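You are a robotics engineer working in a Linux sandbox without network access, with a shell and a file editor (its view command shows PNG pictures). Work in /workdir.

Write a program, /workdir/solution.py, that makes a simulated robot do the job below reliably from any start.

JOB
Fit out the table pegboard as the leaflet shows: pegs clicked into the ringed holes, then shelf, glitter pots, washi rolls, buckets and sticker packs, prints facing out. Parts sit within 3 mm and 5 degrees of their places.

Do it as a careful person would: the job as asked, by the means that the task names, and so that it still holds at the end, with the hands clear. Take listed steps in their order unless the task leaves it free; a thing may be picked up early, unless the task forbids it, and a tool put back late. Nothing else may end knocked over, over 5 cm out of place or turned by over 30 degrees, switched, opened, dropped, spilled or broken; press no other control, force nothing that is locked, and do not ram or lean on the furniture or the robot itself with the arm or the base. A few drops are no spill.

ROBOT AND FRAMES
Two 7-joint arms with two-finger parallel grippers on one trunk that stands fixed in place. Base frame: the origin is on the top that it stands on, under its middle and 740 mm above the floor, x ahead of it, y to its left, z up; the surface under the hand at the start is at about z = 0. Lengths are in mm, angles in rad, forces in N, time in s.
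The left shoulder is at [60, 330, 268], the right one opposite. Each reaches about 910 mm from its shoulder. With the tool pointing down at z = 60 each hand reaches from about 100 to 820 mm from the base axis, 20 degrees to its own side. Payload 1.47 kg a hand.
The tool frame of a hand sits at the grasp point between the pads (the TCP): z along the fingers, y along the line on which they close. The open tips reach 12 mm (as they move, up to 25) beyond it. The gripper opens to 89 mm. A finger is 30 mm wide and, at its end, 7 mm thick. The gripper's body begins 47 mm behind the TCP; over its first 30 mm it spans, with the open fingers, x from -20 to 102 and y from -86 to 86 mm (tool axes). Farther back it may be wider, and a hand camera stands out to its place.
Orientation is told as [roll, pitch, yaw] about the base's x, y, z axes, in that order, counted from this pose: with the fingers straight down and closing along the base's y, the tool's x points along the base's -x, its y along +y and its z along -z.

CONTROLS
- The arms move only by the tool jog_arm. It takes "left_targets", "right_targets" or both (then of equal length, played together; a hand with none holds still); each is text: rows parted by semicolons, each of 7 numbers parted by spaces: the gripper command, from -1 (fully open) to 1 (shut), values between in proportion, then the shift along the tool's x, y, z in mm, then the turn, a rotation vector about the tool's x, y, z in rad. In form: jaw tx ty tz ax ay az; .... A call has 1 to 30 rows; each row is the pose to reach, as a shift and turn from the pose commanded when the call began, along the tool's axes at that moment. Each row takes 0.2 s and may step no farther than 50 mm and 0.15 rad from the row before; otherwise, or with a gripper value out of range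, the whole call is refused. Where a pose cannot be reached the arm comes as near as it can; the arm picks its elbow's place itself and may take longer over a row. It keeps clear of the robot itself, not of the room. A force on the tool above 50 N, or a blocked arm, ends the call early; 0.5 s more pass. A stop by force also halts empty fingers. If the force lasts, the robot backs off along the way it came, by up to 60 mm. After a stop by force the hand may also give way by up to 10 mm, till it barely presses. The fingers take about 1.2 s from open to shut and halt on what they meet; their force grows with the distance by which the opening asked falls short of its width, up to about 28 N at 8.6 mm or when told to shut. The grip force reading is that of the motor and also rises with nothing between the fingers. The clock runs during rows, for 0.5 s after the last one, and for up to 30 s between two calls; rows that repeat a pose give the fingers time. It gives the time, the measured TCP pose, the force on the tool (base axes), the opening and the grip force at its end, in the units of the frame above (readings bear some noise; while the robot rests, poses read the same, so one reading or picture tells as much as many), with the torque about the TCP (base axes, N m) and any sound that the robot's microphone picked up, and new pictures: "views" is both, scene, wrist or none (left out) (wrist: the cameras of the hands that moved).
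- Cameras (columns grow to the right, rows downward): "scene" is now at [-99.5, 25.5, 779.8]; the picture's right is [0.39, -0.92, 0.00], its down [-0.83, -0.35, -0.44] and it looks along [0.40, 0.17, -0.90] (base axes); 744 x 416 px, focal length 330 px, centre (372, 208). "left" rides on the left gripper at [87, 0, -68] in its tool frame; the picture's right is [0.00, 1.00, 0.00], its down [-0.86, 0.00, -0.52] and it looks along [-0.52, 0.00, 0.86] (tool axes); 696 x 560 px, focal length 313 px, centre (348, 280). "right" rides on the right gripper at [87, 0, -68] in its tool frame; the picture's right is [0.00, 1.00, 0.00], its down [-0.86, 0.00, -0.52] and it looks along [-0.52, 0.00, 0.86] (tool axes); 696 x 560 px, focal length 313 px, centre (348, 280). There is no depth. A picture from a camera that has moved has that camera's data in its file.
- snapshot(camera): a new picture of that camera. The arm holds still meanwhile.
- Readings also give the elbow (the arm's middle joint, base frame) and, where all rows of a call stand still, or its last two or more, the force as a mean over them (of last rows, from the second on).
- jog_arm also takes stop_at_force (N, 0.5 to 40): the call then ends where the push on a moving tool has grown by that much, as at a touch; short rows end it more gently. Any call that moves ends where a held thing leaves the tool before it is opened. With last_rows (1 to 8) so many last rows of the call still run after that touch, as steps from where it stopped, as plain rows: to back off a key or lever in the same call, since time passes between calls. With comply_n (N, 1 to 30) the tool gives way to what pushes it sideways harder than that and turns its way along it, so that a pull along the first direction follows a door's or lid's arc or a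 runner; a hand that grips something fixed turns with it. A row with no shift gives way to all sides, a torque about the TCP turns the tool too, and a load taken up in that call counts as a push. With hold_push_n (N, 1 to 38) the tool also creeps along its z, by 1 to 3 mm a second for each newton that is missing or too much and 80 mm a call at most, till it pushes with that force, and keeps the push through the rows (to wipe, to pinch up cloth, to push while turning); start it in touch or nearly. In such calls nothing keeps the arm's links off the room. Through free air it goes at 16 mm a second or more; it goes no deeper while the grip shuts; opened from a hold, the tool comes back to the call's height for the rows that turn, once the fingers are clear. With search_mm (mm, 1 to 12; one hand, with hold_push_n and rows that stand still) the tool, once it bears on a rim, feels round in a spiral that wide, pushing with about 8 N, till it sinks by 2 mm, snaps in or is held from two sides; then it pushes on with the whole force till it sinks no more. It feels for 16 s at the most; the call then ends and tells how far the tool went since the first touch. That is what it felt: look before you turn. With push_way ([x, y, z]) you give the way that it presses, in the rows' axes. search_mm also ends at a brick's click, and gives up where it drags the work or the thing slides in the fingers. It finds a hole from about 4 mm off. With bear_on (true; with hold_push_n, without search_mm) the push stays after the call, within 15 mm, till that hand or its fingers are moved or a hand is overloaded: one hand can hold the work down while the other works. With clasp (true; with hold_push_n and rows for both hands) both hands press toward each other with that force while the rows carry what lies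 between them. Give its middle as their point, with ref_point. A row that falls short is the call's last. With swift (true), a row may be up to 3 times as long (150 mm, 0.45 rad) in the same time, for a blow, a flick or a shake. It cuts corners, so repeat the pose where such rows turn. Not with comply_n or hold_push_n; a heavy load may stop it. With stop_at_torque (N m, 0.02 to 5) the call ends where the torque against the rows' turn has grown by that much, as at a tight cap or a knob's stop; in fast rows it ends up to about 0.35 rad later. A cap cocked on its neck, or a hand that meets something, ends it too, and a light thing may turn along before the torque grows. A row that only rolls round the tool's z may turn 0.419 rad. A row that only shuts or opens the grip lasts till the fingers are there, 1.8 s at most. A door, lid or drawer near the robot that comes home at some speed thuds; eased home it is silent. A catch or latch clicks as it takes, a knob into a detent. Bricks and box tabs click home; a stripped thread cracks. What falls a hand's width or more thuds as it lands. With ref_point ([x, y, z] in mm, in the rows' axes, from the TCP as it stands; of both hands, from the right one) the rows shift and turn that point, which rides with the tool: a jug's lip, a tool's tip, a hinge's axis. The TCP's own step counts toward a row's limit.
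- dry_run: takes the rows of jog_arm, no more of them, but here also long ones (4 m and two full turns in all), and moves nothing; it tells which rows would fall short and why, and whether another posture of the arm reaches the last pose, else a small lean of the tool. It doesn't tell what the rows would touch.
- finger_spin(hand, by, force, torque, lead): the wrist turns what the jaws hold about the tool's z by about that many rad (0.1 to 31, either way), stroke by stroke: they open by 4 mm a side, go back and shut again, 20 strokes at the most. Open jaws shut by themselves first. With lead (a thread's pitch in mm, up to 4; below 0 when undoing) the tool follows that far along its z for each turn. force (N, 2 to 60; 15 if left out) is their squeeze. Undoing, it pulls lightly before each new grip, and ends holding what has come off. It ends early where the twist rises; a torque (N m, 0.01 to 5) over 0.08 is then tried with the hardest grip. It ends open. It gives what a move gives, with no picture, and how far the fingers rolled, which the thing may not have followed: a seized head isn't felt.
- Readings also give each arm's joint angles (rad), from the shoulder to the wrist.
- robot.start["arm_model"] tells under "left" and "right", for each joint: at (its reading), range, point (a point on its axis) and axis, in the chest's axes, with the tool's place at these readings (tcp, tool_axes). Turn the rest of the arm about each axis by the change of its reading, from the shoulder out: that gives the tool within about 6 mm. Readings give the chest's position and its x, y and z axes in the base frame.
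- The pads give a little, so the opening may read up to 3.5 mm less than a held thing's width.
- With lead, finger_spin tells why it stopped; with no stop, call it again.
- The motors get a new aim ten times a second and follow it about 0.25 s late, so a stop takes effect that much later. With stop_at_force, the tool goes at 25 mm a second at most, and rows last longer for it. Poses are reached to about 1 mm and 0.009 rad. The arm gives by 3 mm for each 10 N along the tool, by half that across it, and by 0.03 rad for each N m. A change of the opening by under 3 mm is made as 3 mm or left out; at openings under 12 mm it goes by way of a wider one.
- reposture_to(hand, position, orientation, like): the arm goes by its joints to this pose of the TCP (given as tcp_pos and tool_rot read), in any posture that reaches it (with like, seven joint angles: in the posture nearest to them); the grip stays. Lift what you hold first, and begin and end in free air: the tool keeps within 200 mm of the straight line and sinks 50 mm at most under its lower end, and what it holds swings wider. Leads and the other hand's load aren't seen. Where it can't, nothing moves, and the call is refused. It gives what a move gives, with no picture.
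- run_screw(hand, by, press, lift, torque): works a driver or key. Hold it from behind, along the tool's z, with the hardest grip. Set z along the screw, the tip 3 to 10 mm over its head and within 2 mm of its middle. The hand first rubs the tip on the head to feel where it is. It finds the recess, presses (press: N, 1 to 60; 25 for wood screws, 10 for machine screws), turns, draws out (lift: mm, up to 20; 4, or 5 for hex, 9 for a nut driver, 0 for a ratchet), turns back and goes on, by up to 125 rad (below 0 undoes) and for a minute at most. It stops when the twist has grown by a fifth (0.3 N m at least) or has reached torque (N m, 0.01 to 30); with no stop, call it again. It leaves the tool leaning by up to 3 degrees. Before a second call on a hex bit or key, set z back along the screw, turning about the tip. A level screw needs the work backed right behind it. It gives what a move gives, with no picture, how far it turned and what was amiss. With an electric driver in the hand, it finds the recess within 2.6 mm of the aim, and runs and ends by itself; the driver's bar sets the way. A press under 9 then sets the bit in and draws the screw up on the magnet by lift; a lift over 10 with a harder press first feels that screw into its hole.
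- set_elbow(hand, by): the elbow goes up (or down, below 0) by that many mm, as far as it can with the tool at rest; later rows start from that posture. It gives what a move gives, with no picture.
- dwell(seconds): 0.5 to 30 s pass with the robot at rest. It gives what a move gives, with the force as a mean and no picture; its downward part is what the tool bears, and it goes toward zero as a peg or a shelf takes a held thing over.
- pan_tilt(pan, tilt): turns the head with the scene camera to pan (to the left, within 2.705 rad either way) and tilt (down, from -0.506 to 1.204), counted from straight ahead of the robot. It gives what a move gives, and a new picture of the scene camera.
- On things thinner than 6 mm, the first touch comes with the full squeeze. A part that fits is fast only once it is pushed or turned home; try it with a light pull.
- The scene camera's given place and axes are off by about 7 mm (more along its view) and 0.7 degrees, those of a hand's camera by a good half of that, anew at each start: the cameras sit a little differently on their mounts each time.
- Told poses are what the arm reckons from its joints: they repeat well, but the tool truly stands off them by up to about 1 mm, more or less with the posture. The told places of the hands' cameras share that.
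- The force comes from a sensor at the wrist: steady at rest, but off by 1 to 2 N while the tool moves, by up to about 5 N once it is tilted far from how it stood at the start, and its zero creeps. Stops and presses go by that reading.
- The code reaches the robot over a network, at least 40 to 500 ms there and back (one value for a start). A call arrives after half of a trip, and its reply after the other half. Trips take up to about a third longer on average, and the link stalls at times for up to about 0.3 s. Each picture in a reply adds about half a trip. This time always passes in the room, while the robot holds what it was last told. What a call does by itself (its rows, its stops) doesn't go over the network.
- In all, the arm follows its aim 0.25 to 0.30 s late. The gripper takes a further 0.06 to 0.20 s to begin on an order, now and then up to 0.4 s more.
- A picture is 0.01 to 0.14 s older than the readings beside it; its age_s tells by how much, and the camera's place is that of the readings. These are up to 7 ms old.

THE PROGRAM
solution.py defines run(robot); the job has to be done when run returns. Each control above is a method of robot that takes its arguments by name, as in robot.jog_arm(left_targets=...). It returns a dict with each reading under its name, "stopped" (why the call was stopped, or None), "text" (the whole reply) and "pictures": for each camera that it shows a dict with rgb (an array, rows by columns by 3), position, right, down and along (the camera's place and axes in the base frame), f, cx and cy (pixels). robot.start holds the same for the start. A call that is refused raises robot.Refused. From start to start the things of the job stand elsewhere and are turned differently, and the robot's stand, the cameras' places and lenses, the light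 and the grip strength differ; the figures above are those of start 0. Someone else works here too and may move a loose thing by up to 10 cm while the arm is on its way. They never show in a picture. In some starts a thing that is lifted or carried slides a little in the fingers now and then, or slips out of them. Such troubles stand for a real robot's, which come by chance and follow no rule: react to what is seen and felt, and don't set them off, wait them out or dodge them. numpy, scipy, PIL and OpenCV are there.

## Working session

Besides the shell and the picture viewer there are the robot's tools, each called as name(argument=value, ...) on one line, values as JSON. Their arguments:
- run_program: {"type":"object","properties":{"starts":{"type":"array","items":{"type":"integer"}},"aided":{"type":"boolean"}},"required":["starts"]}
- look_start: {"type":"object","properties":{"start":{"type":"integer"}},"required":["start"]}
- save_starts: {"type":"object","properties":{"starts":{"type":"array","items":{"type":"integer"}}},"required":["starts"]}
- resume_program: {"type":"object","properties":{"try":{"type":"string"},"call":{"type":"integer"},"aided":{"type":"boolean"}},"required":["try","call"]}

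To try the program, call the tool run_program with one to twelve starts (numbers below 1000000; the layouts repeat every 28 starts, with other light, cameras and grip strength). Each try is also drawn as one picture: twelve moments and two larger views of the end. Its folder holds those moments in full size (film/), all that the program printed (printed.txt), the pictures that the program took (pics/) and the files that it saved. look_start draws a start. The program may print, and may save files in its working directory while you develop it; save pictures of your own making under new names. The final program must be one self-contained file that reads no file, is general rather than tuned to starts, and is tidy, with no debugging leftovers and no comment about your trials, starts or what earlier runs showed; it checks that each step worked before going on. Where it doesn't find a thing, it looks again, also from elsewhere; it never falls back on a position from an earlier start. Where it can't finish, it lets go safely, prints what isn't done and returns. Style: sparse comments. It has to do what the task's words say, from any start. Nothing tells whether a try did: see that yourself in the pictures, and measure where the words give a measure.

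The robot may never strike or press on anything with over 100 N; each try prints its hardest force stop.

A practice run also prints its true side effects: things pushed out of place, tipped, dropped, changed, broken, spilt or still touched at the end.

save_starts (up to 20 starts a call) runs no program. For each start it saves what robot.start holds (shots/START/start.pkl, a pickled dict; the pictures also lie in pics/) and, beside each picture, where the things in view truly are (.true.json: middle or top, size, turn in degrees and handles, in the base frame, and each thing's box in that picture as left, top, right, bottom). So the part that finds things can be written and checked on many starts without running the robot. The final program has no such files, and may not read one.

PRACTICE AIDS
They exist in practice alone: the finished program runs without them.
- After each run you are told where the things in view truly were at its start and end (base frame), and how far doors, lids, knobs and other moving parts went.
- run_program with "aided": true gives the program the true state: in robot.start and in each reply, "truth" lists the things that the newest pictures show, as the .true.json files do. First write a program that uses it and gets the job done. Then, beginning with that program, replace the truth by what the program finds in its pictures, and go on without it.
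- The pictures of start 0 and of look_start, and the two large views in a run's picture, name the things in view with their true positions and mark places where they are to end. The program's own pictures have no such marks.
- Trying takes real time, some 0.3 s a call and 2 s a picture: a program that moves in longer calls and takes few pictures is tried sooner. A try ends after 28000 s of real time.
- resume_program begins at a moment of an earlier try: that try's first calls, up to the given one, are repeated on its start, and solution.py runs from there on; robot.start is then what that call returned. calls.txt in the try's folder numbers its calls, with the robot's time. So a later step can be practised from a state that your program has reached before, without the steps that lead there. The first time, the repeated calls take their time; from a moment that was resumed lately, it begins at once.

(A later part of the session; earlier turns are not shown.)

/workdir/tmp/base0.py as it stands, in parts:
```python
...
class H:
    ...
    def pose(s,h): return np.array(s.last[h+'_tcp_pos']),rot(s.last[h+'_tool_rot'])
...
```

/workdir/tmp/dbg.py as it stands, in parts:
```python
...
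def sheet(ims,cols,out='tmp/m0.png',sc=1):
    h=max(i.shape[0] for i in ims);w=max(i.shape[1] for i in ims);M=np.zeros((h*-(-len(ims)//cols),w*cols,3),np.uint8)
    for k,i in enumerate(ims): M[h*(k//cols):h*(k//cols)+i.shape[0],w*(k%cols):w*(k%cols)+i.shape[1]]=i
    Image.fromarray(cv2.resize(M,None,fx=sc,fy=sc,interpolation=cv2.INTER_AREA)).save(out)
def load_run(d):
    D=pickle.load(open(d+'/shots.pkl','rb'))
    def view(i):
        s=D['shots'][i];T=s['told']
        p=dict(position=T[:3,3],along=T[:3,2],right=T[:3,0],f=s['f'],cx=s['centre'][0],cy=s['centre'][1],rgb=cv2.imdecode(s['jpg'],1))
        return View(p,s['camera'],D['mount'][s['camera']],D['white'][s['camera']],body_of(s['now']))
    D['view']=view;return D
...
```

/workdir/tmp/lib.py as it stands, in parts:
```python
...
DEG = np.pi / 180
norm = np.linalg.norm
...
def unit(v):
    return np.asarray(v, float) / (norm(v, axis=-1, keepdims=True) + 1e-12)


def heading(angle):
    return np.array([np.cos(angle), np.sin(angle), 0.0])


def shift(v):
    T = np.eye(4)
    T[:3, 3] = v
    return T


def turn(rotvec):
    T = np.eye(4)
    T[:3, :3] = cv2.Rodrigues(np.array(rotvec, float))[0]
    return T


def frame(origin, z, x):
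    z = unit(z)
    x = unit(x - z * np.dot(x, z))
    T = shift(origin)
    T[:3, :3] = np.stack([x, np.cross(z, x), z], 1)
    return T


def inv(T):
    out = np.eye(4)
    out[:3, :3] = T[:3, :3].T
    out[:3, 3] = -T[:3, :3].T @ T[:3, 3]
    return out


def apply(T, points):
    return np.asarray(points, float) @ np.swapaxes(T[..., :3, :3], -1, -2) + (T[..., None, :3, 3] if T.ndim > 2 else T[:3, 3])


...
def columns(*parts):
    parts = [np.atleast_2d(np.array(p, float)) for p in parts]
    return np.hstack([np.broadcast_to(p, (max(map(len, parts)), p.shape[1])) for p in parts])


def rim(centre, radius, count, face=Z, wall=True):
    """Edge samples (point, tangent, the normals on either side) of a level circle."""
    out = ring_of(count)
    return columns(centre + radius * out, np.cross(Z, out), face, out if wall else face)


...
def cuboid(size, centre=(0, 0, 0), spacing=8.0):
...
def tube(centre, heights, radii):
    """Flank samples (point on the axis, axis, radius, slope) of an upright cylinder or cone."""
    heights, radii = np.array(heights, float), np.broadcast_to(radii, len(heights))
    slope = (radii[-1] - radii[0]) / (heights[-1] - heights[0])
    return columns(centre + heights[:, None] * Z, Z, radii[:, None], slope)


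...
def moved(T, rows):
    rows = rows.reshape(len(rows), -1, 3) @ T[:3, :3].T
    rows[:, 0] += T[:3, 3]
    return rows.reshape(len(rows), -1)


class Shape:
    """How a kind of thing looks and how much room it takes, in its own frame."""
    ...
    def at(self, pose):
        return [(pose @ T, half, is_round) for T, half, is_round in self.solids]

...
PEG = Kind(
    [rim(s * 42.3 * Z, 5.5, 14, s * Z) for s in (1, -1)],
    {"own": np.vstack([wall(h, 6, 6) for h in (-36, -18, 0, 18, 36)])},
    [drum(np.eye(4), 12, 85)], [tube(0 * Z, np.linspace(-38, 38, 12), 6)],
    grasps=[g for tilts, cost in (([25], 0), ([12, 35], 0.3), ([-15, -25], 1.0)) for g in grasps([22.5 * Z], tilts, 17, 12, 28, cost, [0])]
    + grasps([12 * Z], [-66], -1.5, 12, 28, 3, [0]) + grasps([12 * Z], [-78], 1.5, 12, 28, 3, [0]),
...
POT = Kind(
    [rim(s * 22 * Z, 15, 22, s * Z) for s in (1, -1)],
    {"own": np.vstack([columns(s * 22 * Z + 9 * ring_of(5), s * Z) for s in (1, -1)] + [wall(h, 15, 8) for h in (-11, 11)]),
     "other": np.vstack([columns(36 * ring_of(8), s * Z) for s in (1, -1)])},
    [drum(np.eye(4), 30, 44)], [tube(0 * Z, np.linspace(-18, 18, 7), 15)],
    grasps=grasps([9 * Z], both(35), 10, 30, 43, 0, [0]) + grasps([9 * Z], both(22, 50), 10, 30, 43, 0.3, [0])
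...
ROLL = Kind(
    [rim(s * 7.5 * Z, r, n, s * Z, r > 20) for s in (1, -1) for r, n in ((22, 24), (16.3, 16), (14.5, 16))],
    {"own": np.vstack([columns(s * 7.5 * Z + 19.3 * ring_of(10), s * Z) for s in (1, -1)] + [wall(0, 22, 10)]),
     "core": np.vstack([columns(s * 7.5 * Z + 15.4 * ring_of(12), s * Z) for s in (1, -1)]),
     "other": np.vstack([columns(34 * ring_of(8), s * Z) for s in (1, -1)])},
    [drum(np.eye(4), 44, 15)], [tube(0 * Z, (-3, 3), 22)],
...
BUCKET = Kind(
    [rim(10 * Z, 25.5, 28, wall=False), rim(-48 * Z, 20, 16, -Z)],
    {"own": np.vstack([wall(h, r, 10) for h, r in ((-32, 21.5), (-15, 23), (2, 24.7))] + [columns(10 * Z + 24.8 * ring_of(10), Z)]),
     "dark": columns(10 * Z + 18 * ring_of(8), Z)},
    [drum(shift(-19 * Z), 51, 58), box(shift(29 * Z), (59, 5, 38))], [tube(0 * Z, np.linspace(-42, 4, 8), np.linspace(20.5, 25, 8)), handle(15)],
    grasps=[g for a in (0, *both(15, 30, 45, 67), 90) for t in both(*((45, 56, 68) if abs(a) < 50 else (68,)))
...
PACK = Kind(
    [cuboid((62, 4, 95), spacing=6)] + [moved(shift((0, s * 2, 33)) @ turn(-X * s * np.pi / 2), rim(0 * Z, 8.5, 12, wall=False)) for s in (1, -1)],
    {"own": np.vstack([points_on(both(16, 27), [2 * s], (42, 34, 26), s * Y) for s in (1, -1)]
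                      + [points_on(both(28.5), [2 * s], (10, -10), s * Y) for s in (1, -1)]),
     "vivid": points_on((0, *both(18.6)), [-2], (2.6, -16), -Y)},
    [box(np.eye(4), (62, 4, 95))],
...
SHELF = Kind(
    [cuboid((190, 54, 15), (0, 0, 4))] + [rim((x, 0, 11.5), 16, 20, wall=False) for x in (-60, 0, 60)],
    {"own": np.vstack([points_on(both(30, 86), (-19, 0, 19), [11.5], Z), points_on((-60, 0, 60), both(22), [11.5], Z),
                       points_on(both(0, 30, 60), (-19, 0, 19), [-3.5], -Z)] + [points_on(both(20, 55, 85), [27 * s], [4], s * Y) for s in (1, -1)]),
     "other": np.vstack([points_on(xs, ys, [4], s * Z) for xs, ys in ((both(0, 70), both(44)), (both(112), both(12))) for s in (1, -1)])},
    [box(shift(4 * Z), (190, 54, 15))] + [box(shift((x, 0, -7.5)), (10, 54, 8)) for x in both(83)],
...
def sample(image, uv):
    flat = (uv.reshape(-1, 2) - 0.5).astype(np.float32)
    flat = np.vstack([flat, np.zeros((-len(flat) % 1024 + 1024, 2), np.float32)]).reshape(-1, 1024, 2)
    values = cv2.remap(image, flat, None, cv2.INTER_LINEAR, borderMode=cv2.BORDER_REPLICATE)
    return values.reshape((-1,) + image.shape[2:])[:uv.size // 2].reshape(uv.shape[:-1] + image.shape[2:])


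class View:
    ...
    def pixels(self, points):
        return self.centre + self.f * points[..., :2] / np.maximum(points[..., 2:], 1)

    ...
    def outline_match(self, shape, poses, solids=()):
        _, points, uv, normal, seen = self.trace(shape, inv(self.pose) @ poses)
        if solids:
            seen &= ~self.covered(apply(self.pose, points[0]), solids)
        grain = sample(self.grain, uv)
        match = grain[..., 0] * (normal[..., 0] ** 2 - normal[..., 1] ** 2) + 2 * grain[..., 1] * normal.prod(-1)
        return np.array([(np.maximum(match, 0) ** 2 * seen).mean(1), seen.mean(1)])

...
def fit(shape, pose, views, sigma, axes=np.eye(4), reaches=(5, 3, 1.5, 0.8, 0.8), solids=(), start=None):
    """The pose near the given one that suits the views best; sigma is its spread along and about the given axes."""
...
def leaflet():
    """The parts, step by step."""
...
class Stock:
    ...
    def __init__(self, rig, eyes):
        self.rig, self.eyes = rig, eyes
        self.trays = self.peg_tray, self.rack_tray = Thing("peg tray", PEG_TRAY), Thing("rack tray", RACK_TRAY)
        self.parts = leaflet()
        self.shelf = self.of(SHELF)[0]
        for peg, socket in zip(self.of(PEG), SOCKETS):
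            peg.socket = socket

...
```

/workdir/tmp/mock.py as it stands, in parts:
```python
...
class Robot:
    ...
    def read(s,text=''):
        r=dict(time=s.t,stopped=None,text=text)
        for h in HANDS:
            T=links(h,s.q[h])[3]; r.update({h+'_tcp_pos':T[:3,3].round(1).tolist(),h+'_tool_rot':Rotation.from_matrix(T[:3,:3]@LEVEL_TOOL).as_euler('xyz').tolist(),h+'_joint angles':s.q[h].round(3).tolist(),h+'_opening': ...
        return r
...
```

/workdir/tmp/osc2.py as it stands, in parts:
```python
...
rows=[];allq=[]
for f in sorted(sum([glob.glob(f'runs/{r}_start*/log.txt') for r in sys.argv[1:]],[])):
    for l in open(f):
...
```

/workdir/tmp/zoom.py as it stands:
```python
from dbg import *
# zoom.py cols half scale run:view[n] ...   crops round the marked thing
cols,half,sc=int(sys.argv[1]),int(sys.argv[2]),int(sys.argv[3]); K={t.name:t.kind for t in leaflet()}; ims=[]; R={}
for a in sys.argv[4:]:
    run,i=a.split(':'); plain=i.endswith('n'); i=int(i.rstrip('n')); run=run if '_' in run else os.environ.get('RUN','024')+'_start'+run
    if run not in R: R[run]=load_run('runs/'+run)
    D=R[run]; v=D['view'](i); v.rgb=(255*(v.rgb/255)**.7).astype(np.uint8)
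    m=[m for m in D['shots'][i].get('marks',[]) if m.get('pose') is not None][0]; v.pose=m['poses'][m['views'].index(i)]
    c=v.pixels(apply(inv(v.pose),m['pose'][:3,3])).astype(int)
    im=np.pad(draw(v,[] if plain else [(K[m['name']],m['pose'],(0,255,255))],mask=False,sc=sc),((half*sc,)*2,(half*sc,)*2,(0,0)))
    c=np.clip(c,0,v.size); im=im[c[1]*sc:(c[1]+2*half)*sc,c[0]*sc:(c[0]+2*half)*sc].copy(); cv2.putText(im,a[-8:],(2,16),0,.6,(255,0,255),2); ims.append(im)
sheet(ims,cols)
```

View /workdir/tmp/m0.png

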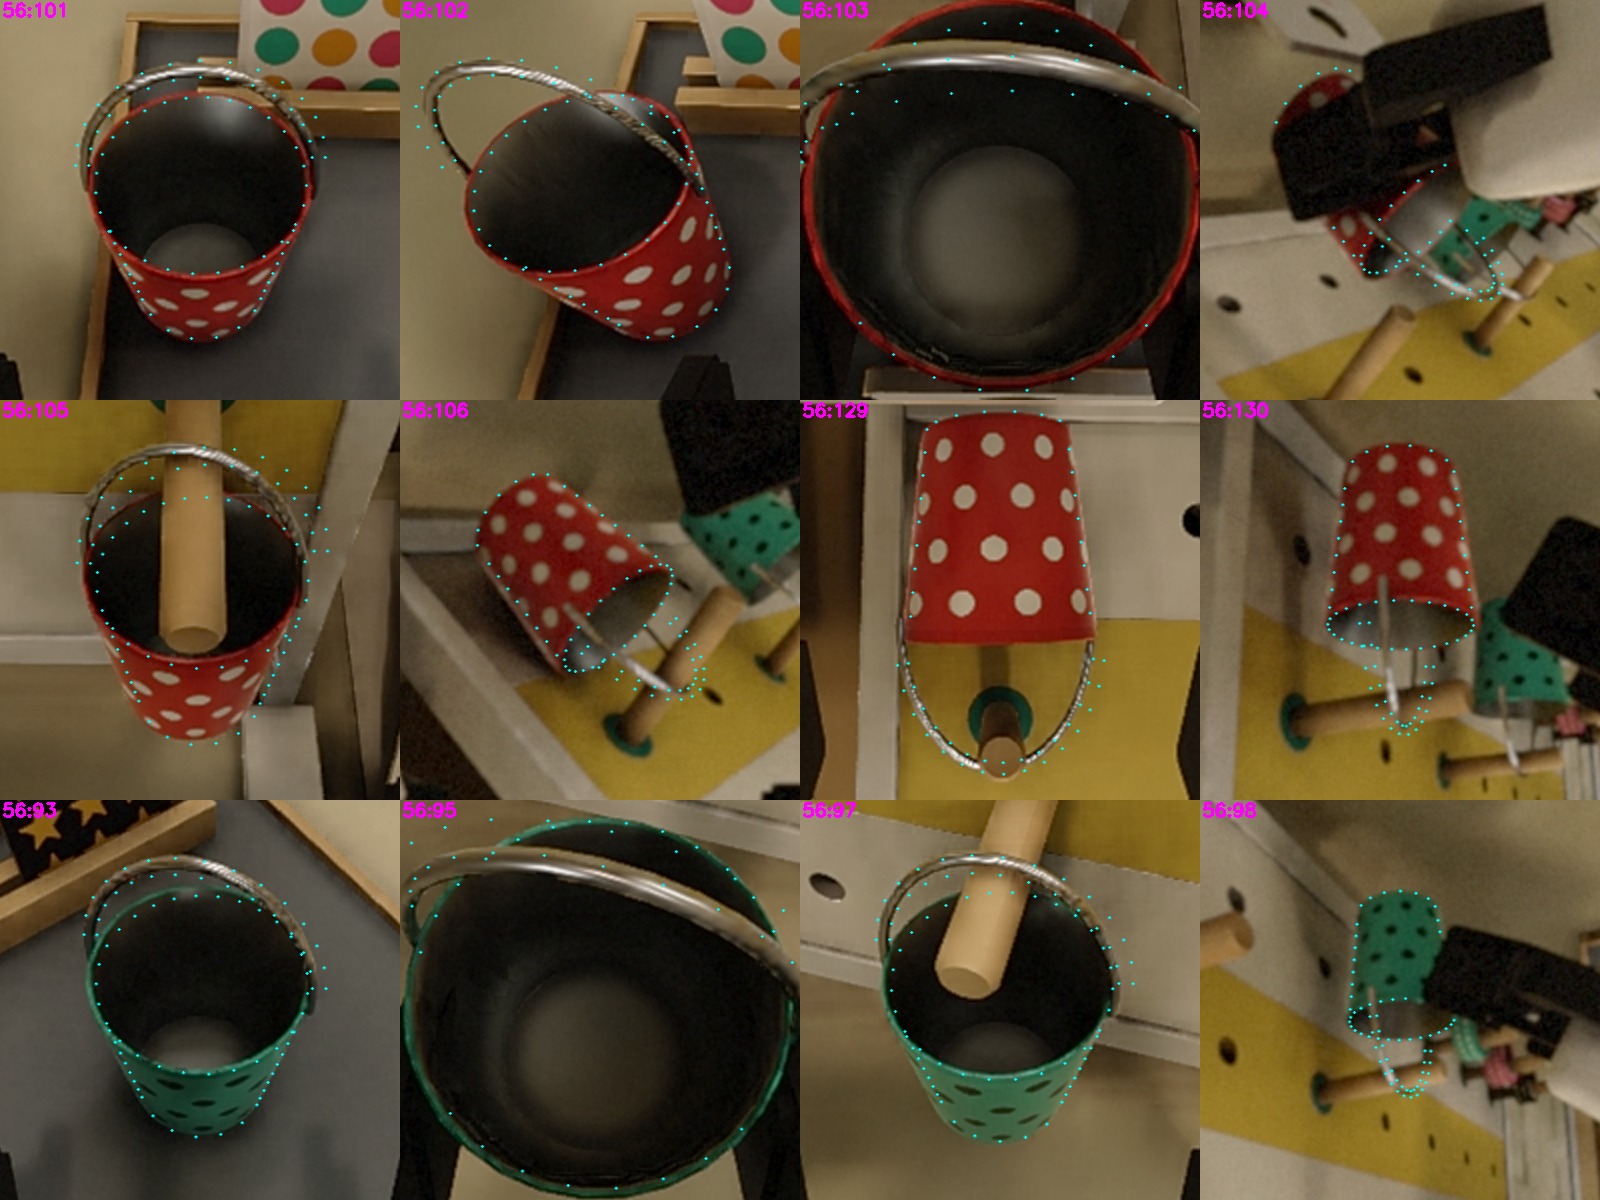

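```bash
cd /workdir && cat > tmp/hd.py <<'E'
from dbg import *
ims=[]
for r in (56,60,63,69,75):
    D=load_run(f'runs/024_start{r}')
    for i,s in enumerate(D['shots']):
        for m in s.get('marks',[]):
            if 'bucket' in m['name'] and m['what'] in('check','confirm'):
                t=[t for t in s['truth'] if m['name'].split()[0]+' mini' in t['name']]
                if not t: continue
                t=t[0]; P=m['poses'][m['views'].index(i)]
                T=frame(m['pose'][:3,3],m['pose'][:3,2] if t['tilt']>1 else Z,heading(t['yaw']*DEG))
                w=unit(P[:3,3]-apply(T,20*Z)); d=norm(P[:3,3]-T[:3,3])
                if abs(w@T[:3,1])>0.8 and d<260 and len(ims)<12:
                    v=D['view'](i); v.pose=P
                    xs,zs=np.meshgrid(np.arange(-40,40,.2),np.arange(56,-24,-.2)); pts=apply(T,np.dstack([xs,0*xs,zs]).reshape(-1,3))
                    im=sample((255*(v.rgb/255)**.7).astype(np.uint8),v.pixels(apply(inv(P),pts))).reshape(*xs.shape,3).copy()
                    for g in range(-40,60,10):
                        for h in range(-40,41,10): cv2.circle(im,(int((h+40)*5),int((56-g)*5)),1,(0,255,255),-1)
                    cv2.putText(im,f'{r}:{i} {abs(w@T[:3,1]):.2f} {d:.0f}',(2,16),0,.6,(255,0,255),2); ims.append(im)
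sheet(ims,4)
E
python3 tmp/hd.py
```

```text
(no output)
```

View /workdir/tmp/m0.png

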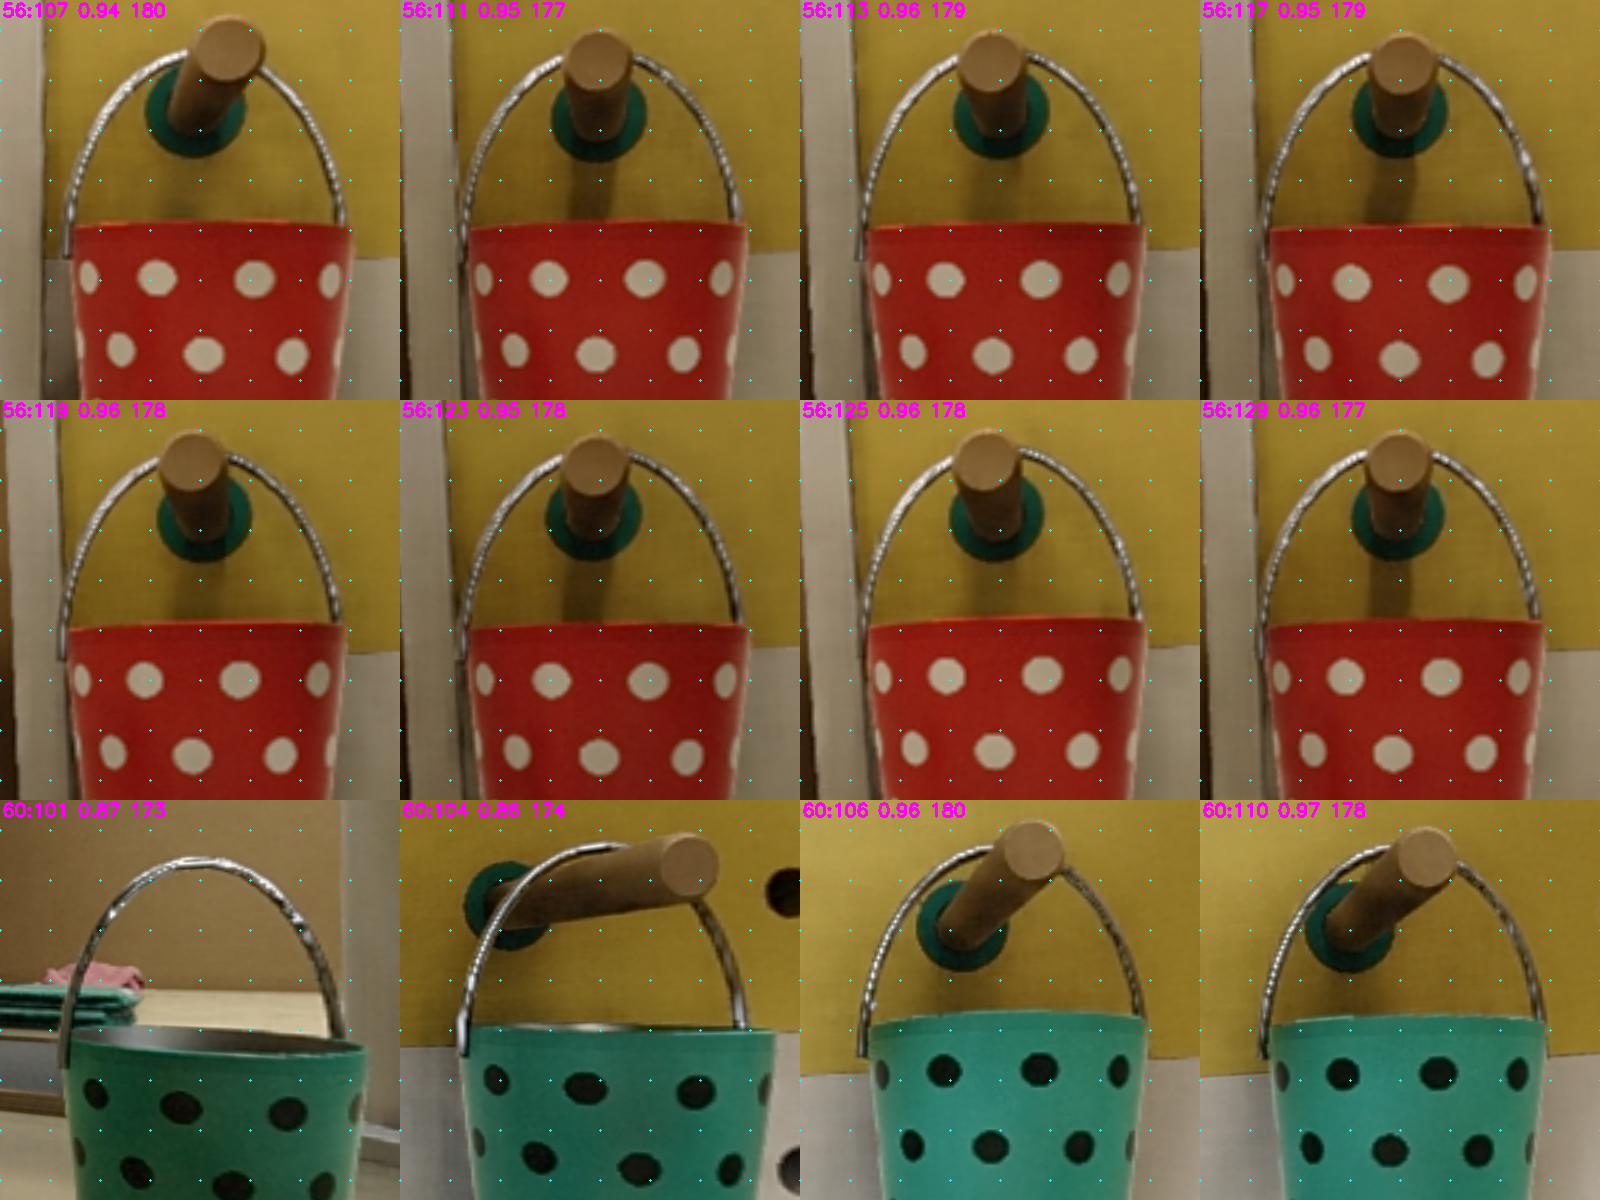

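```bash
cd /workdir && cat > tmp/hd2.py <<'E'
from dbg import *
ims=[]
for r in (56,60,63,69,75,68):
    D=load_run(f'runs/024_start{r}'); n=0
    for i,s in enumerate(D['shots']):
        for m in s.get('marks',[]):
            if 'bucket' in m['name'] and m['what'] in('confirm',) :
                t=[t for t in s['truth'] if m['name'].split()[0]+' mini' in t['name']]
                if not t or i!=m['views'][0]: continue
                t=t[0]; P=m['poses'][m['views'].index(i)]
                T=frame(m['pose'][:3,3],Z,heading(t['yaw']*DEG))
                v=D['view'](i); v.pose=P
                an,zs=np.meshgrid(np.arange(-180,180,.5)*DEG,np.arange(12,-50,-.25)); rr=25.3+(zs-10)*5.3/58
                loc=np.dstack([rr*np.cos(an),rr*np.sin(an),zs]).reshape(-1,3); pts=apply(T,loc)
                im=sample((255*(v.rgb/255)**.7).astype(np.uint8),v.pixels(apply(inv(P),pts))).reshape(*an.shape,3).copy()
                im[((unit(P[:3,3]-pts)*unit((loc*(1,1,0))@T[:3,:3].T)).sum(1)<0.15).reshape(an.shape)]=0
                for g in range(-40,11,10):
                    for h in range(-180,181,30): cv2.circle(im,(int((h+180)*2),int((12-g)*4)),2,(0,255,255),-1)
                cv2.putText(im,f'{r}:{i}',(2,16),0,.6,(255,0,255),2); ims.append(im)
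sheet(ims[:12],2)
E
python3 tmp/hd2.py
```

```text
(no output)
```

View /workdir/tmp/m0.png

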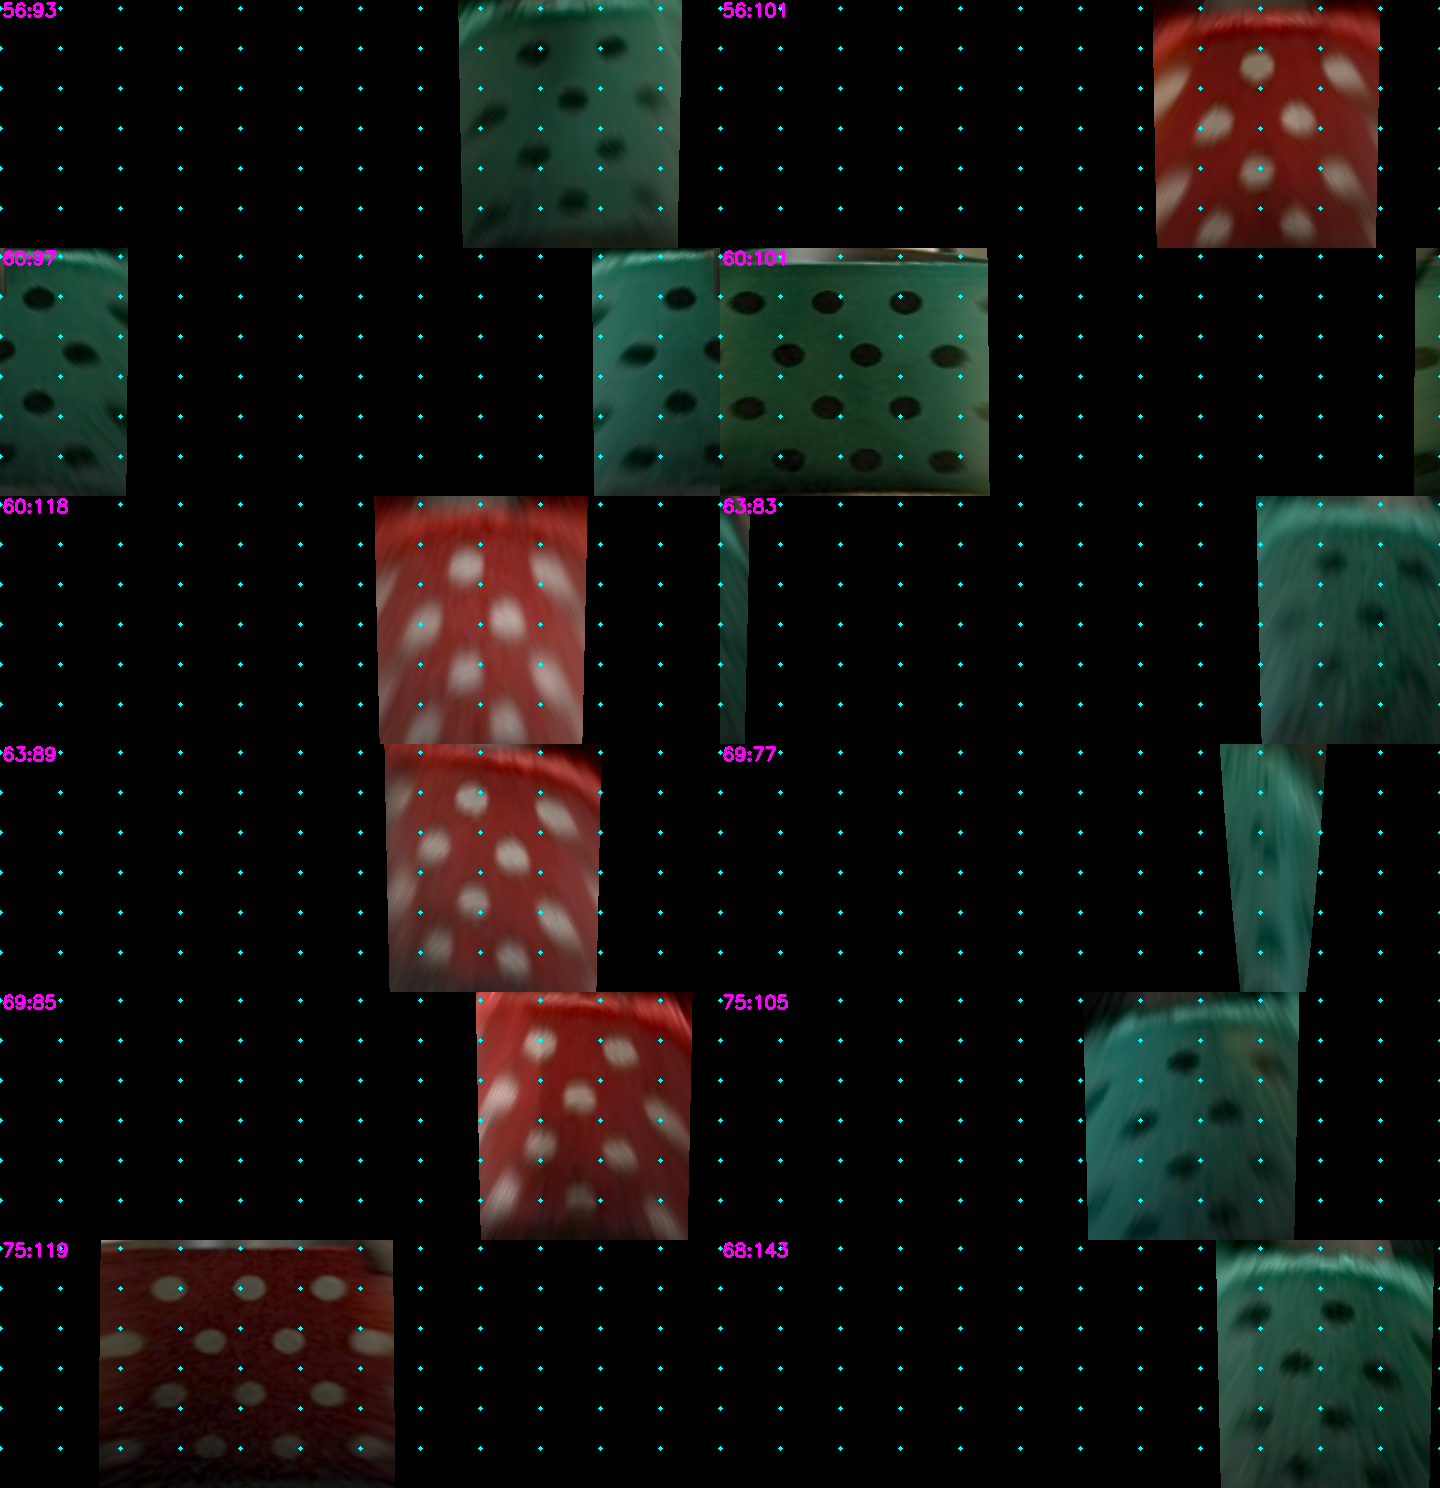

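```bash
cd /workdir && cat > tmp/cases.py <<'E'
from dbg import *
import glob
KEY={PEG:'peg',POT:'%s glitter',ROLL:'%s dotted',BUCKET:'%s mini',SHELF:'shelf'}
def cases(kind,whats,runs=('024',)):
    """marks with their views, hiders and truth"""
    out=[]; P={t.name:t for t in leaflet()}
    for d in sorted(sum([glob.glob(f'runs/{r}_start*') for r in runs],[])):
        if not os.path.exists(d+'/shots.pkl'): continue
        D=load_run(d); names=['peg tray','rack tray']+list(P)
        for i,s in enumerate(D['shots']):
            for m in s.get('marks',[]):
                if m['name'] in P and P[m['name']].kind is kind and m['what'] in whats and i==m['views'][0]:
                    p=P[m['name']]; key=p.name.split()[0]+' sticker' if kind is PACK else KEY[kind].replace('%s',p.colour)
                    ts=[t for j in m['views'][-1:] for t in D['shots'][j]['truth'] if key in t['name']]
                    if not ts: continue
                    t=min(ts,key=lambda t:norm(m['pose'][:3,3]-t['centre']))
                    views=[D['view'](j) for j in m['views']]
                    for v,T in zip(views,m['poses']): v.pose=T
                    st=D['states'][max(c for c in D['states'] if c<=s['call'])]
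                    hiders=[x for n,th in zip(names[2:],st['things'][2:]) if n!=p.name and th['pose'] is not None for x in P[n].kind.at(th['pose'])]
                    out.append(dict(m,run=d[5:],vs=views,truth=t,colour=p.colour,hiders=hiders,board=st['board'],i=i,part=p,state=st,now=s['now']))
    return out
E
cat > tmp/hd3.py <<'E'
from cases import *
C=[c for c in cases(BUCKET,('check','confirm')) if norm(c['pose'][:3,3]-c['truth']['centre'])<8 and c['truth']['tilt']<5]
C=[c for c in C if max(norm(v.pose[:3,3]-c['pose'][:3,3]) for v in c['vs'])<340][::1]
print(len(C))
def make(p):
    a,b,z0,r,R1,R0,zf,z1=p
    an=np.linspace(0.06,np.pi-0.06,21)
    h=columns(np.stack([a*np.cos(an),0*an,z0+b*np.sin(an)],1),unit(np.stack([-a*np.sin(an),0*an,b*np.cos(an)],1)),r,0)
    zs=np.linspace(-42,0,8)
    return Shape([rim(z1*Z,R1,28,wall=False),rim(zf*Z,R0,16,-Z)],BUCKET.patches,tubes=[tube(0*Z,zs,np.interp(zs,[zf,z1],[R0,R1])),h])
for c in C: c['T']=frame(c['pose'][:3,3],c['pose'][:3,2],heading(c['truth']['yaw']*DEG))
def score(p,refit=False):
    S=make(p); tot=[]
    for c in C:
        T=fit(S,c['T'],c['vs'],(2,2,2,.02,.02,.004) if c['what']=='check' else (2,2,.5,.003,.003,.004),np.eye(4),(1.5,1,.8) if refit else (.8,),c['hiders'])
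        if refit: c['T']=T
        r,s=sum(v.outline_match(S,T[None]) for v in c['vs']); tot.append(r[0]/s[0])
    return np.mean(tot)
p=np.array([27.3,42,4.2,1.1,25.4,20,-48,10]); print(score(p,True),score(p,True))
for step in (.5,.25):
    best=score(p,True)
    for k in range(7):
        for s in (1,-1):
            while True:
                q=p.copy(); q[k]+=s*step*(.5 if k==3 else 1); sc=score(q)
                if sc>best: best,p=sc,q
                else: break
        best=score(p,True)
    print(p,best,flush=True)
E
OMP_NUM_THREADS=1 timeout 550 python3 tmp/hd3.py
```

```text
50
0.5767895024364835 0.5786814185172018
[ 27.8   41.5    4.7    0.85  25.9   21.   -48.    10.  ] 0.620744840045043
[ 27.55  41.     4.7    1.1   25.9   21.5  -47.75  10.  ] 0.6312799640921173
```

```bash
cd /workdir && cat > tmp/shp.py <<'E'
from cases import *
def tune(kind,make,p,fixed=(),n=40,whats=('check','confirm','measure')):
    C=[c for c in cases(kind,whats) if norm(c['pose'][:3,3]-c['truth']['centre'])<5 and max(norm(v.pose[:3,3]-c['pose'][:3,3]) for v in c['vs'])<340]
    C=C[::max(1,len(C)//n)]
    for c in C: c['T']=c['pose']
    def score(p,refit=False):
        S=make(p); tot=[]
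        for c in C:
            T=fit(S,c['T'],c['vs'],(2,2,2,.02,.02,.02) if c['what']!='confirm' or kind in(PACK,SHELF) else (2,2,.5,.003,.003,.02),np.eye(4),(1.5,1,.8) if refit else (.8,),c['hiders'])
            if refit: c['T']=T
            r,s=sum(v.outline_match(S,T[None]) for v in c['vs']); tot.append(r[0]/s[0])
        return np.mean(tot)
    p=np.array(p,float); print(len(C),p,score(p,True))
    for step in (.5,.25):
        best=score(p,True)
        for k in range(len(p)):
            for s in (1,-1):
                while k not in fixed:
                    q=p.copy(); q[k]+=s*step; sc=score(q)
                    if sc>best: best,p=sc,q
                    else: break
            best=score(p,True)
        print(p,best,flush=True)
w=sys.argv[1]
if w=='pot':
    tune(POT,lambda p:Shape([rim(s*p[0]*Z,p[1],22,s*Z) for s in (1,-1)],POT.patches,tubes=[tube(0*Z,np.linspace(-18,18,7),p[2])]),[22,15,15])
if w=='roll':
    tune(ROLL,lambda p:Shape([rim(s*p[0]*Z,r,n,s*Z,r>20) for s in (1,-1) for r,n in ((p[1],24),(p[2],16),(p[3],16))],ROLL.patches,tubes=[tube(0*Z,(-3,3),p[1])]),[7.5,22,16.3,14.5])
if w=='pack':
    tune(PACK,lambda p:Shape([cuboid((p[0],p[1],p[2]),spacing=6)]+[moved(shift((0,s*p[1]/2,p[3]))@turn(-X*s*np.pi/2),rim(0*Z,p[4],12,wall=False)) for s in (1,-1)],PACK.patches),[62,4,95,33,8.5])
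if w=='shelf':
    tune(SHELF,lambda p:Shape([cuboid((p[0],p[1],p[2]),(0,0,4))]+[rim((x*p[4],0,4+p[2]/2),p[3],20,wall=False) for x in (-1,0,1)],SHELF.patches),[190,54,15,16,60])
E
export OMP_NUM_THREADS=1; (timeout 280 python3 tmp/shp.py pot; timeout 280 python3 tmp/shp.py pack) > tmp/a.txt 2>&1 & (timeout 280 python3 tmp/shp.py roll; timeout 280 python3 tmp/shp.py shelf) > tmp/b.txt 2>&1; wait; cat tmp/a.txt tmp/b.txt
```

```text
bash: line 230:  6550 Killed                     timeout 280 python3 tmp/shp.py pot
bash: line 230:  6551 Killed                     timeout 280 python3 tmp/shp.py roll
31 [190.  54.  15.  16.  60.] 0.7243711520324022
[189.5  53.5  15.   16.   60. ] 0.7274636134370253
[189.25  53.75  14.75  15.75  60.  ] 0.7275747815800252
```

```bash
cd /workdir && free -m; cat /sys/fs/cgroup/memory.max 2>/dev/null; ls -la runs/024_start*/shots.pkl; df -h /workdir | tail -1; cat tmp/a.txt
```

```text
               total        used        free      shared  buff/cache   available
Mem:            3984         348        3647          13         209        3636
Swap:              0           0           0
-rw-r--r-- 1 agent agent  69606409 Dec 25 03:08 runs/024_start56/shots.pkl
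-rw-r--r-- 1 agent agent  81244842 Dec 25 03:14 runs/024_start60/shots.pkl
-rw-r--r-- 1 agent agent  62777502 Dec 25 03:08 runs/024_start63/shots.pkl
-rw-r--r-- 1 agent agent 145542890 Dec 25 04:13 runs/024_start68/shots.pkl
-rw-r--r-- 1 agent agent  75565863 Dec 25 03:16 runs/024_start69/shots.pkl
-rw-r--r-- 1 agent agent  76276263 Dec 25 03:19 runs/024_start75/shots.pkl
/dev/vda        252G  3.6G   78G   5% /
bash: line 230:  6550 Killed                     timeout 280 python3 tmp/shp.py pot
```

```bash
cd /workdir && python3 - <<'E'
s=open('tmp/cases.py').read()
s=s.replace("def cases(kind,whats,runs=('024',)):","def cases(kind,whats,runs=('024',),every=1):").replace("out=[]; P=","count=0; P=")
s=s.replace("                    views=[D","                    count+=1\n                    if count%every: continue\n                    views=[D")
s=s.replace("out.append(dict(m,","yield (dict(m,").replace("    return out\n","")
open('tmp/cases.py','w').write(s)
s=open('tmp/shp.py').read()
s=s.replace("cases(kind,whats)","cases(kind,whats,every={POT:3,ROLL:3,PACK:2}.get(kind,1))")
open('tmp/shp.py','w').write(s)
E
export OMP_NUM_THREADS=1; for k in pot roll pack; do timeout 190 python3 tmp/shp.py $k; done
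```

```text
23 [22. 15. 15.] 0.5816892402790882
[21.5 15.  15. ] 0.584013631251801
[21.5 15.  15. ] 0.5839426508512799
22 [ 7.5 22.  16.3 14.5] 0.6062923397782657
[ 7.5 22.  16.8 17. ] 0.6242035833763295
[ 7.25 22.   16.8  17.  ] 0.6241321697736453
25 [62.   4.  95.  33.   8.5] 0.6944856147836024
[61.5  4.  94.  33.   8.5] 0.6989150610338748
[61.5   4.   94.   32.75  8.25] 0.6992319377259523
```

```bash
cd /workdir && python3 tmp/zoom.py 4 50 4 63:71 63:73 63:75 63:76 63:65 63:67 63:69 63:70 63:77 63:79 63:81 63:82
```

```text
(no output)
```

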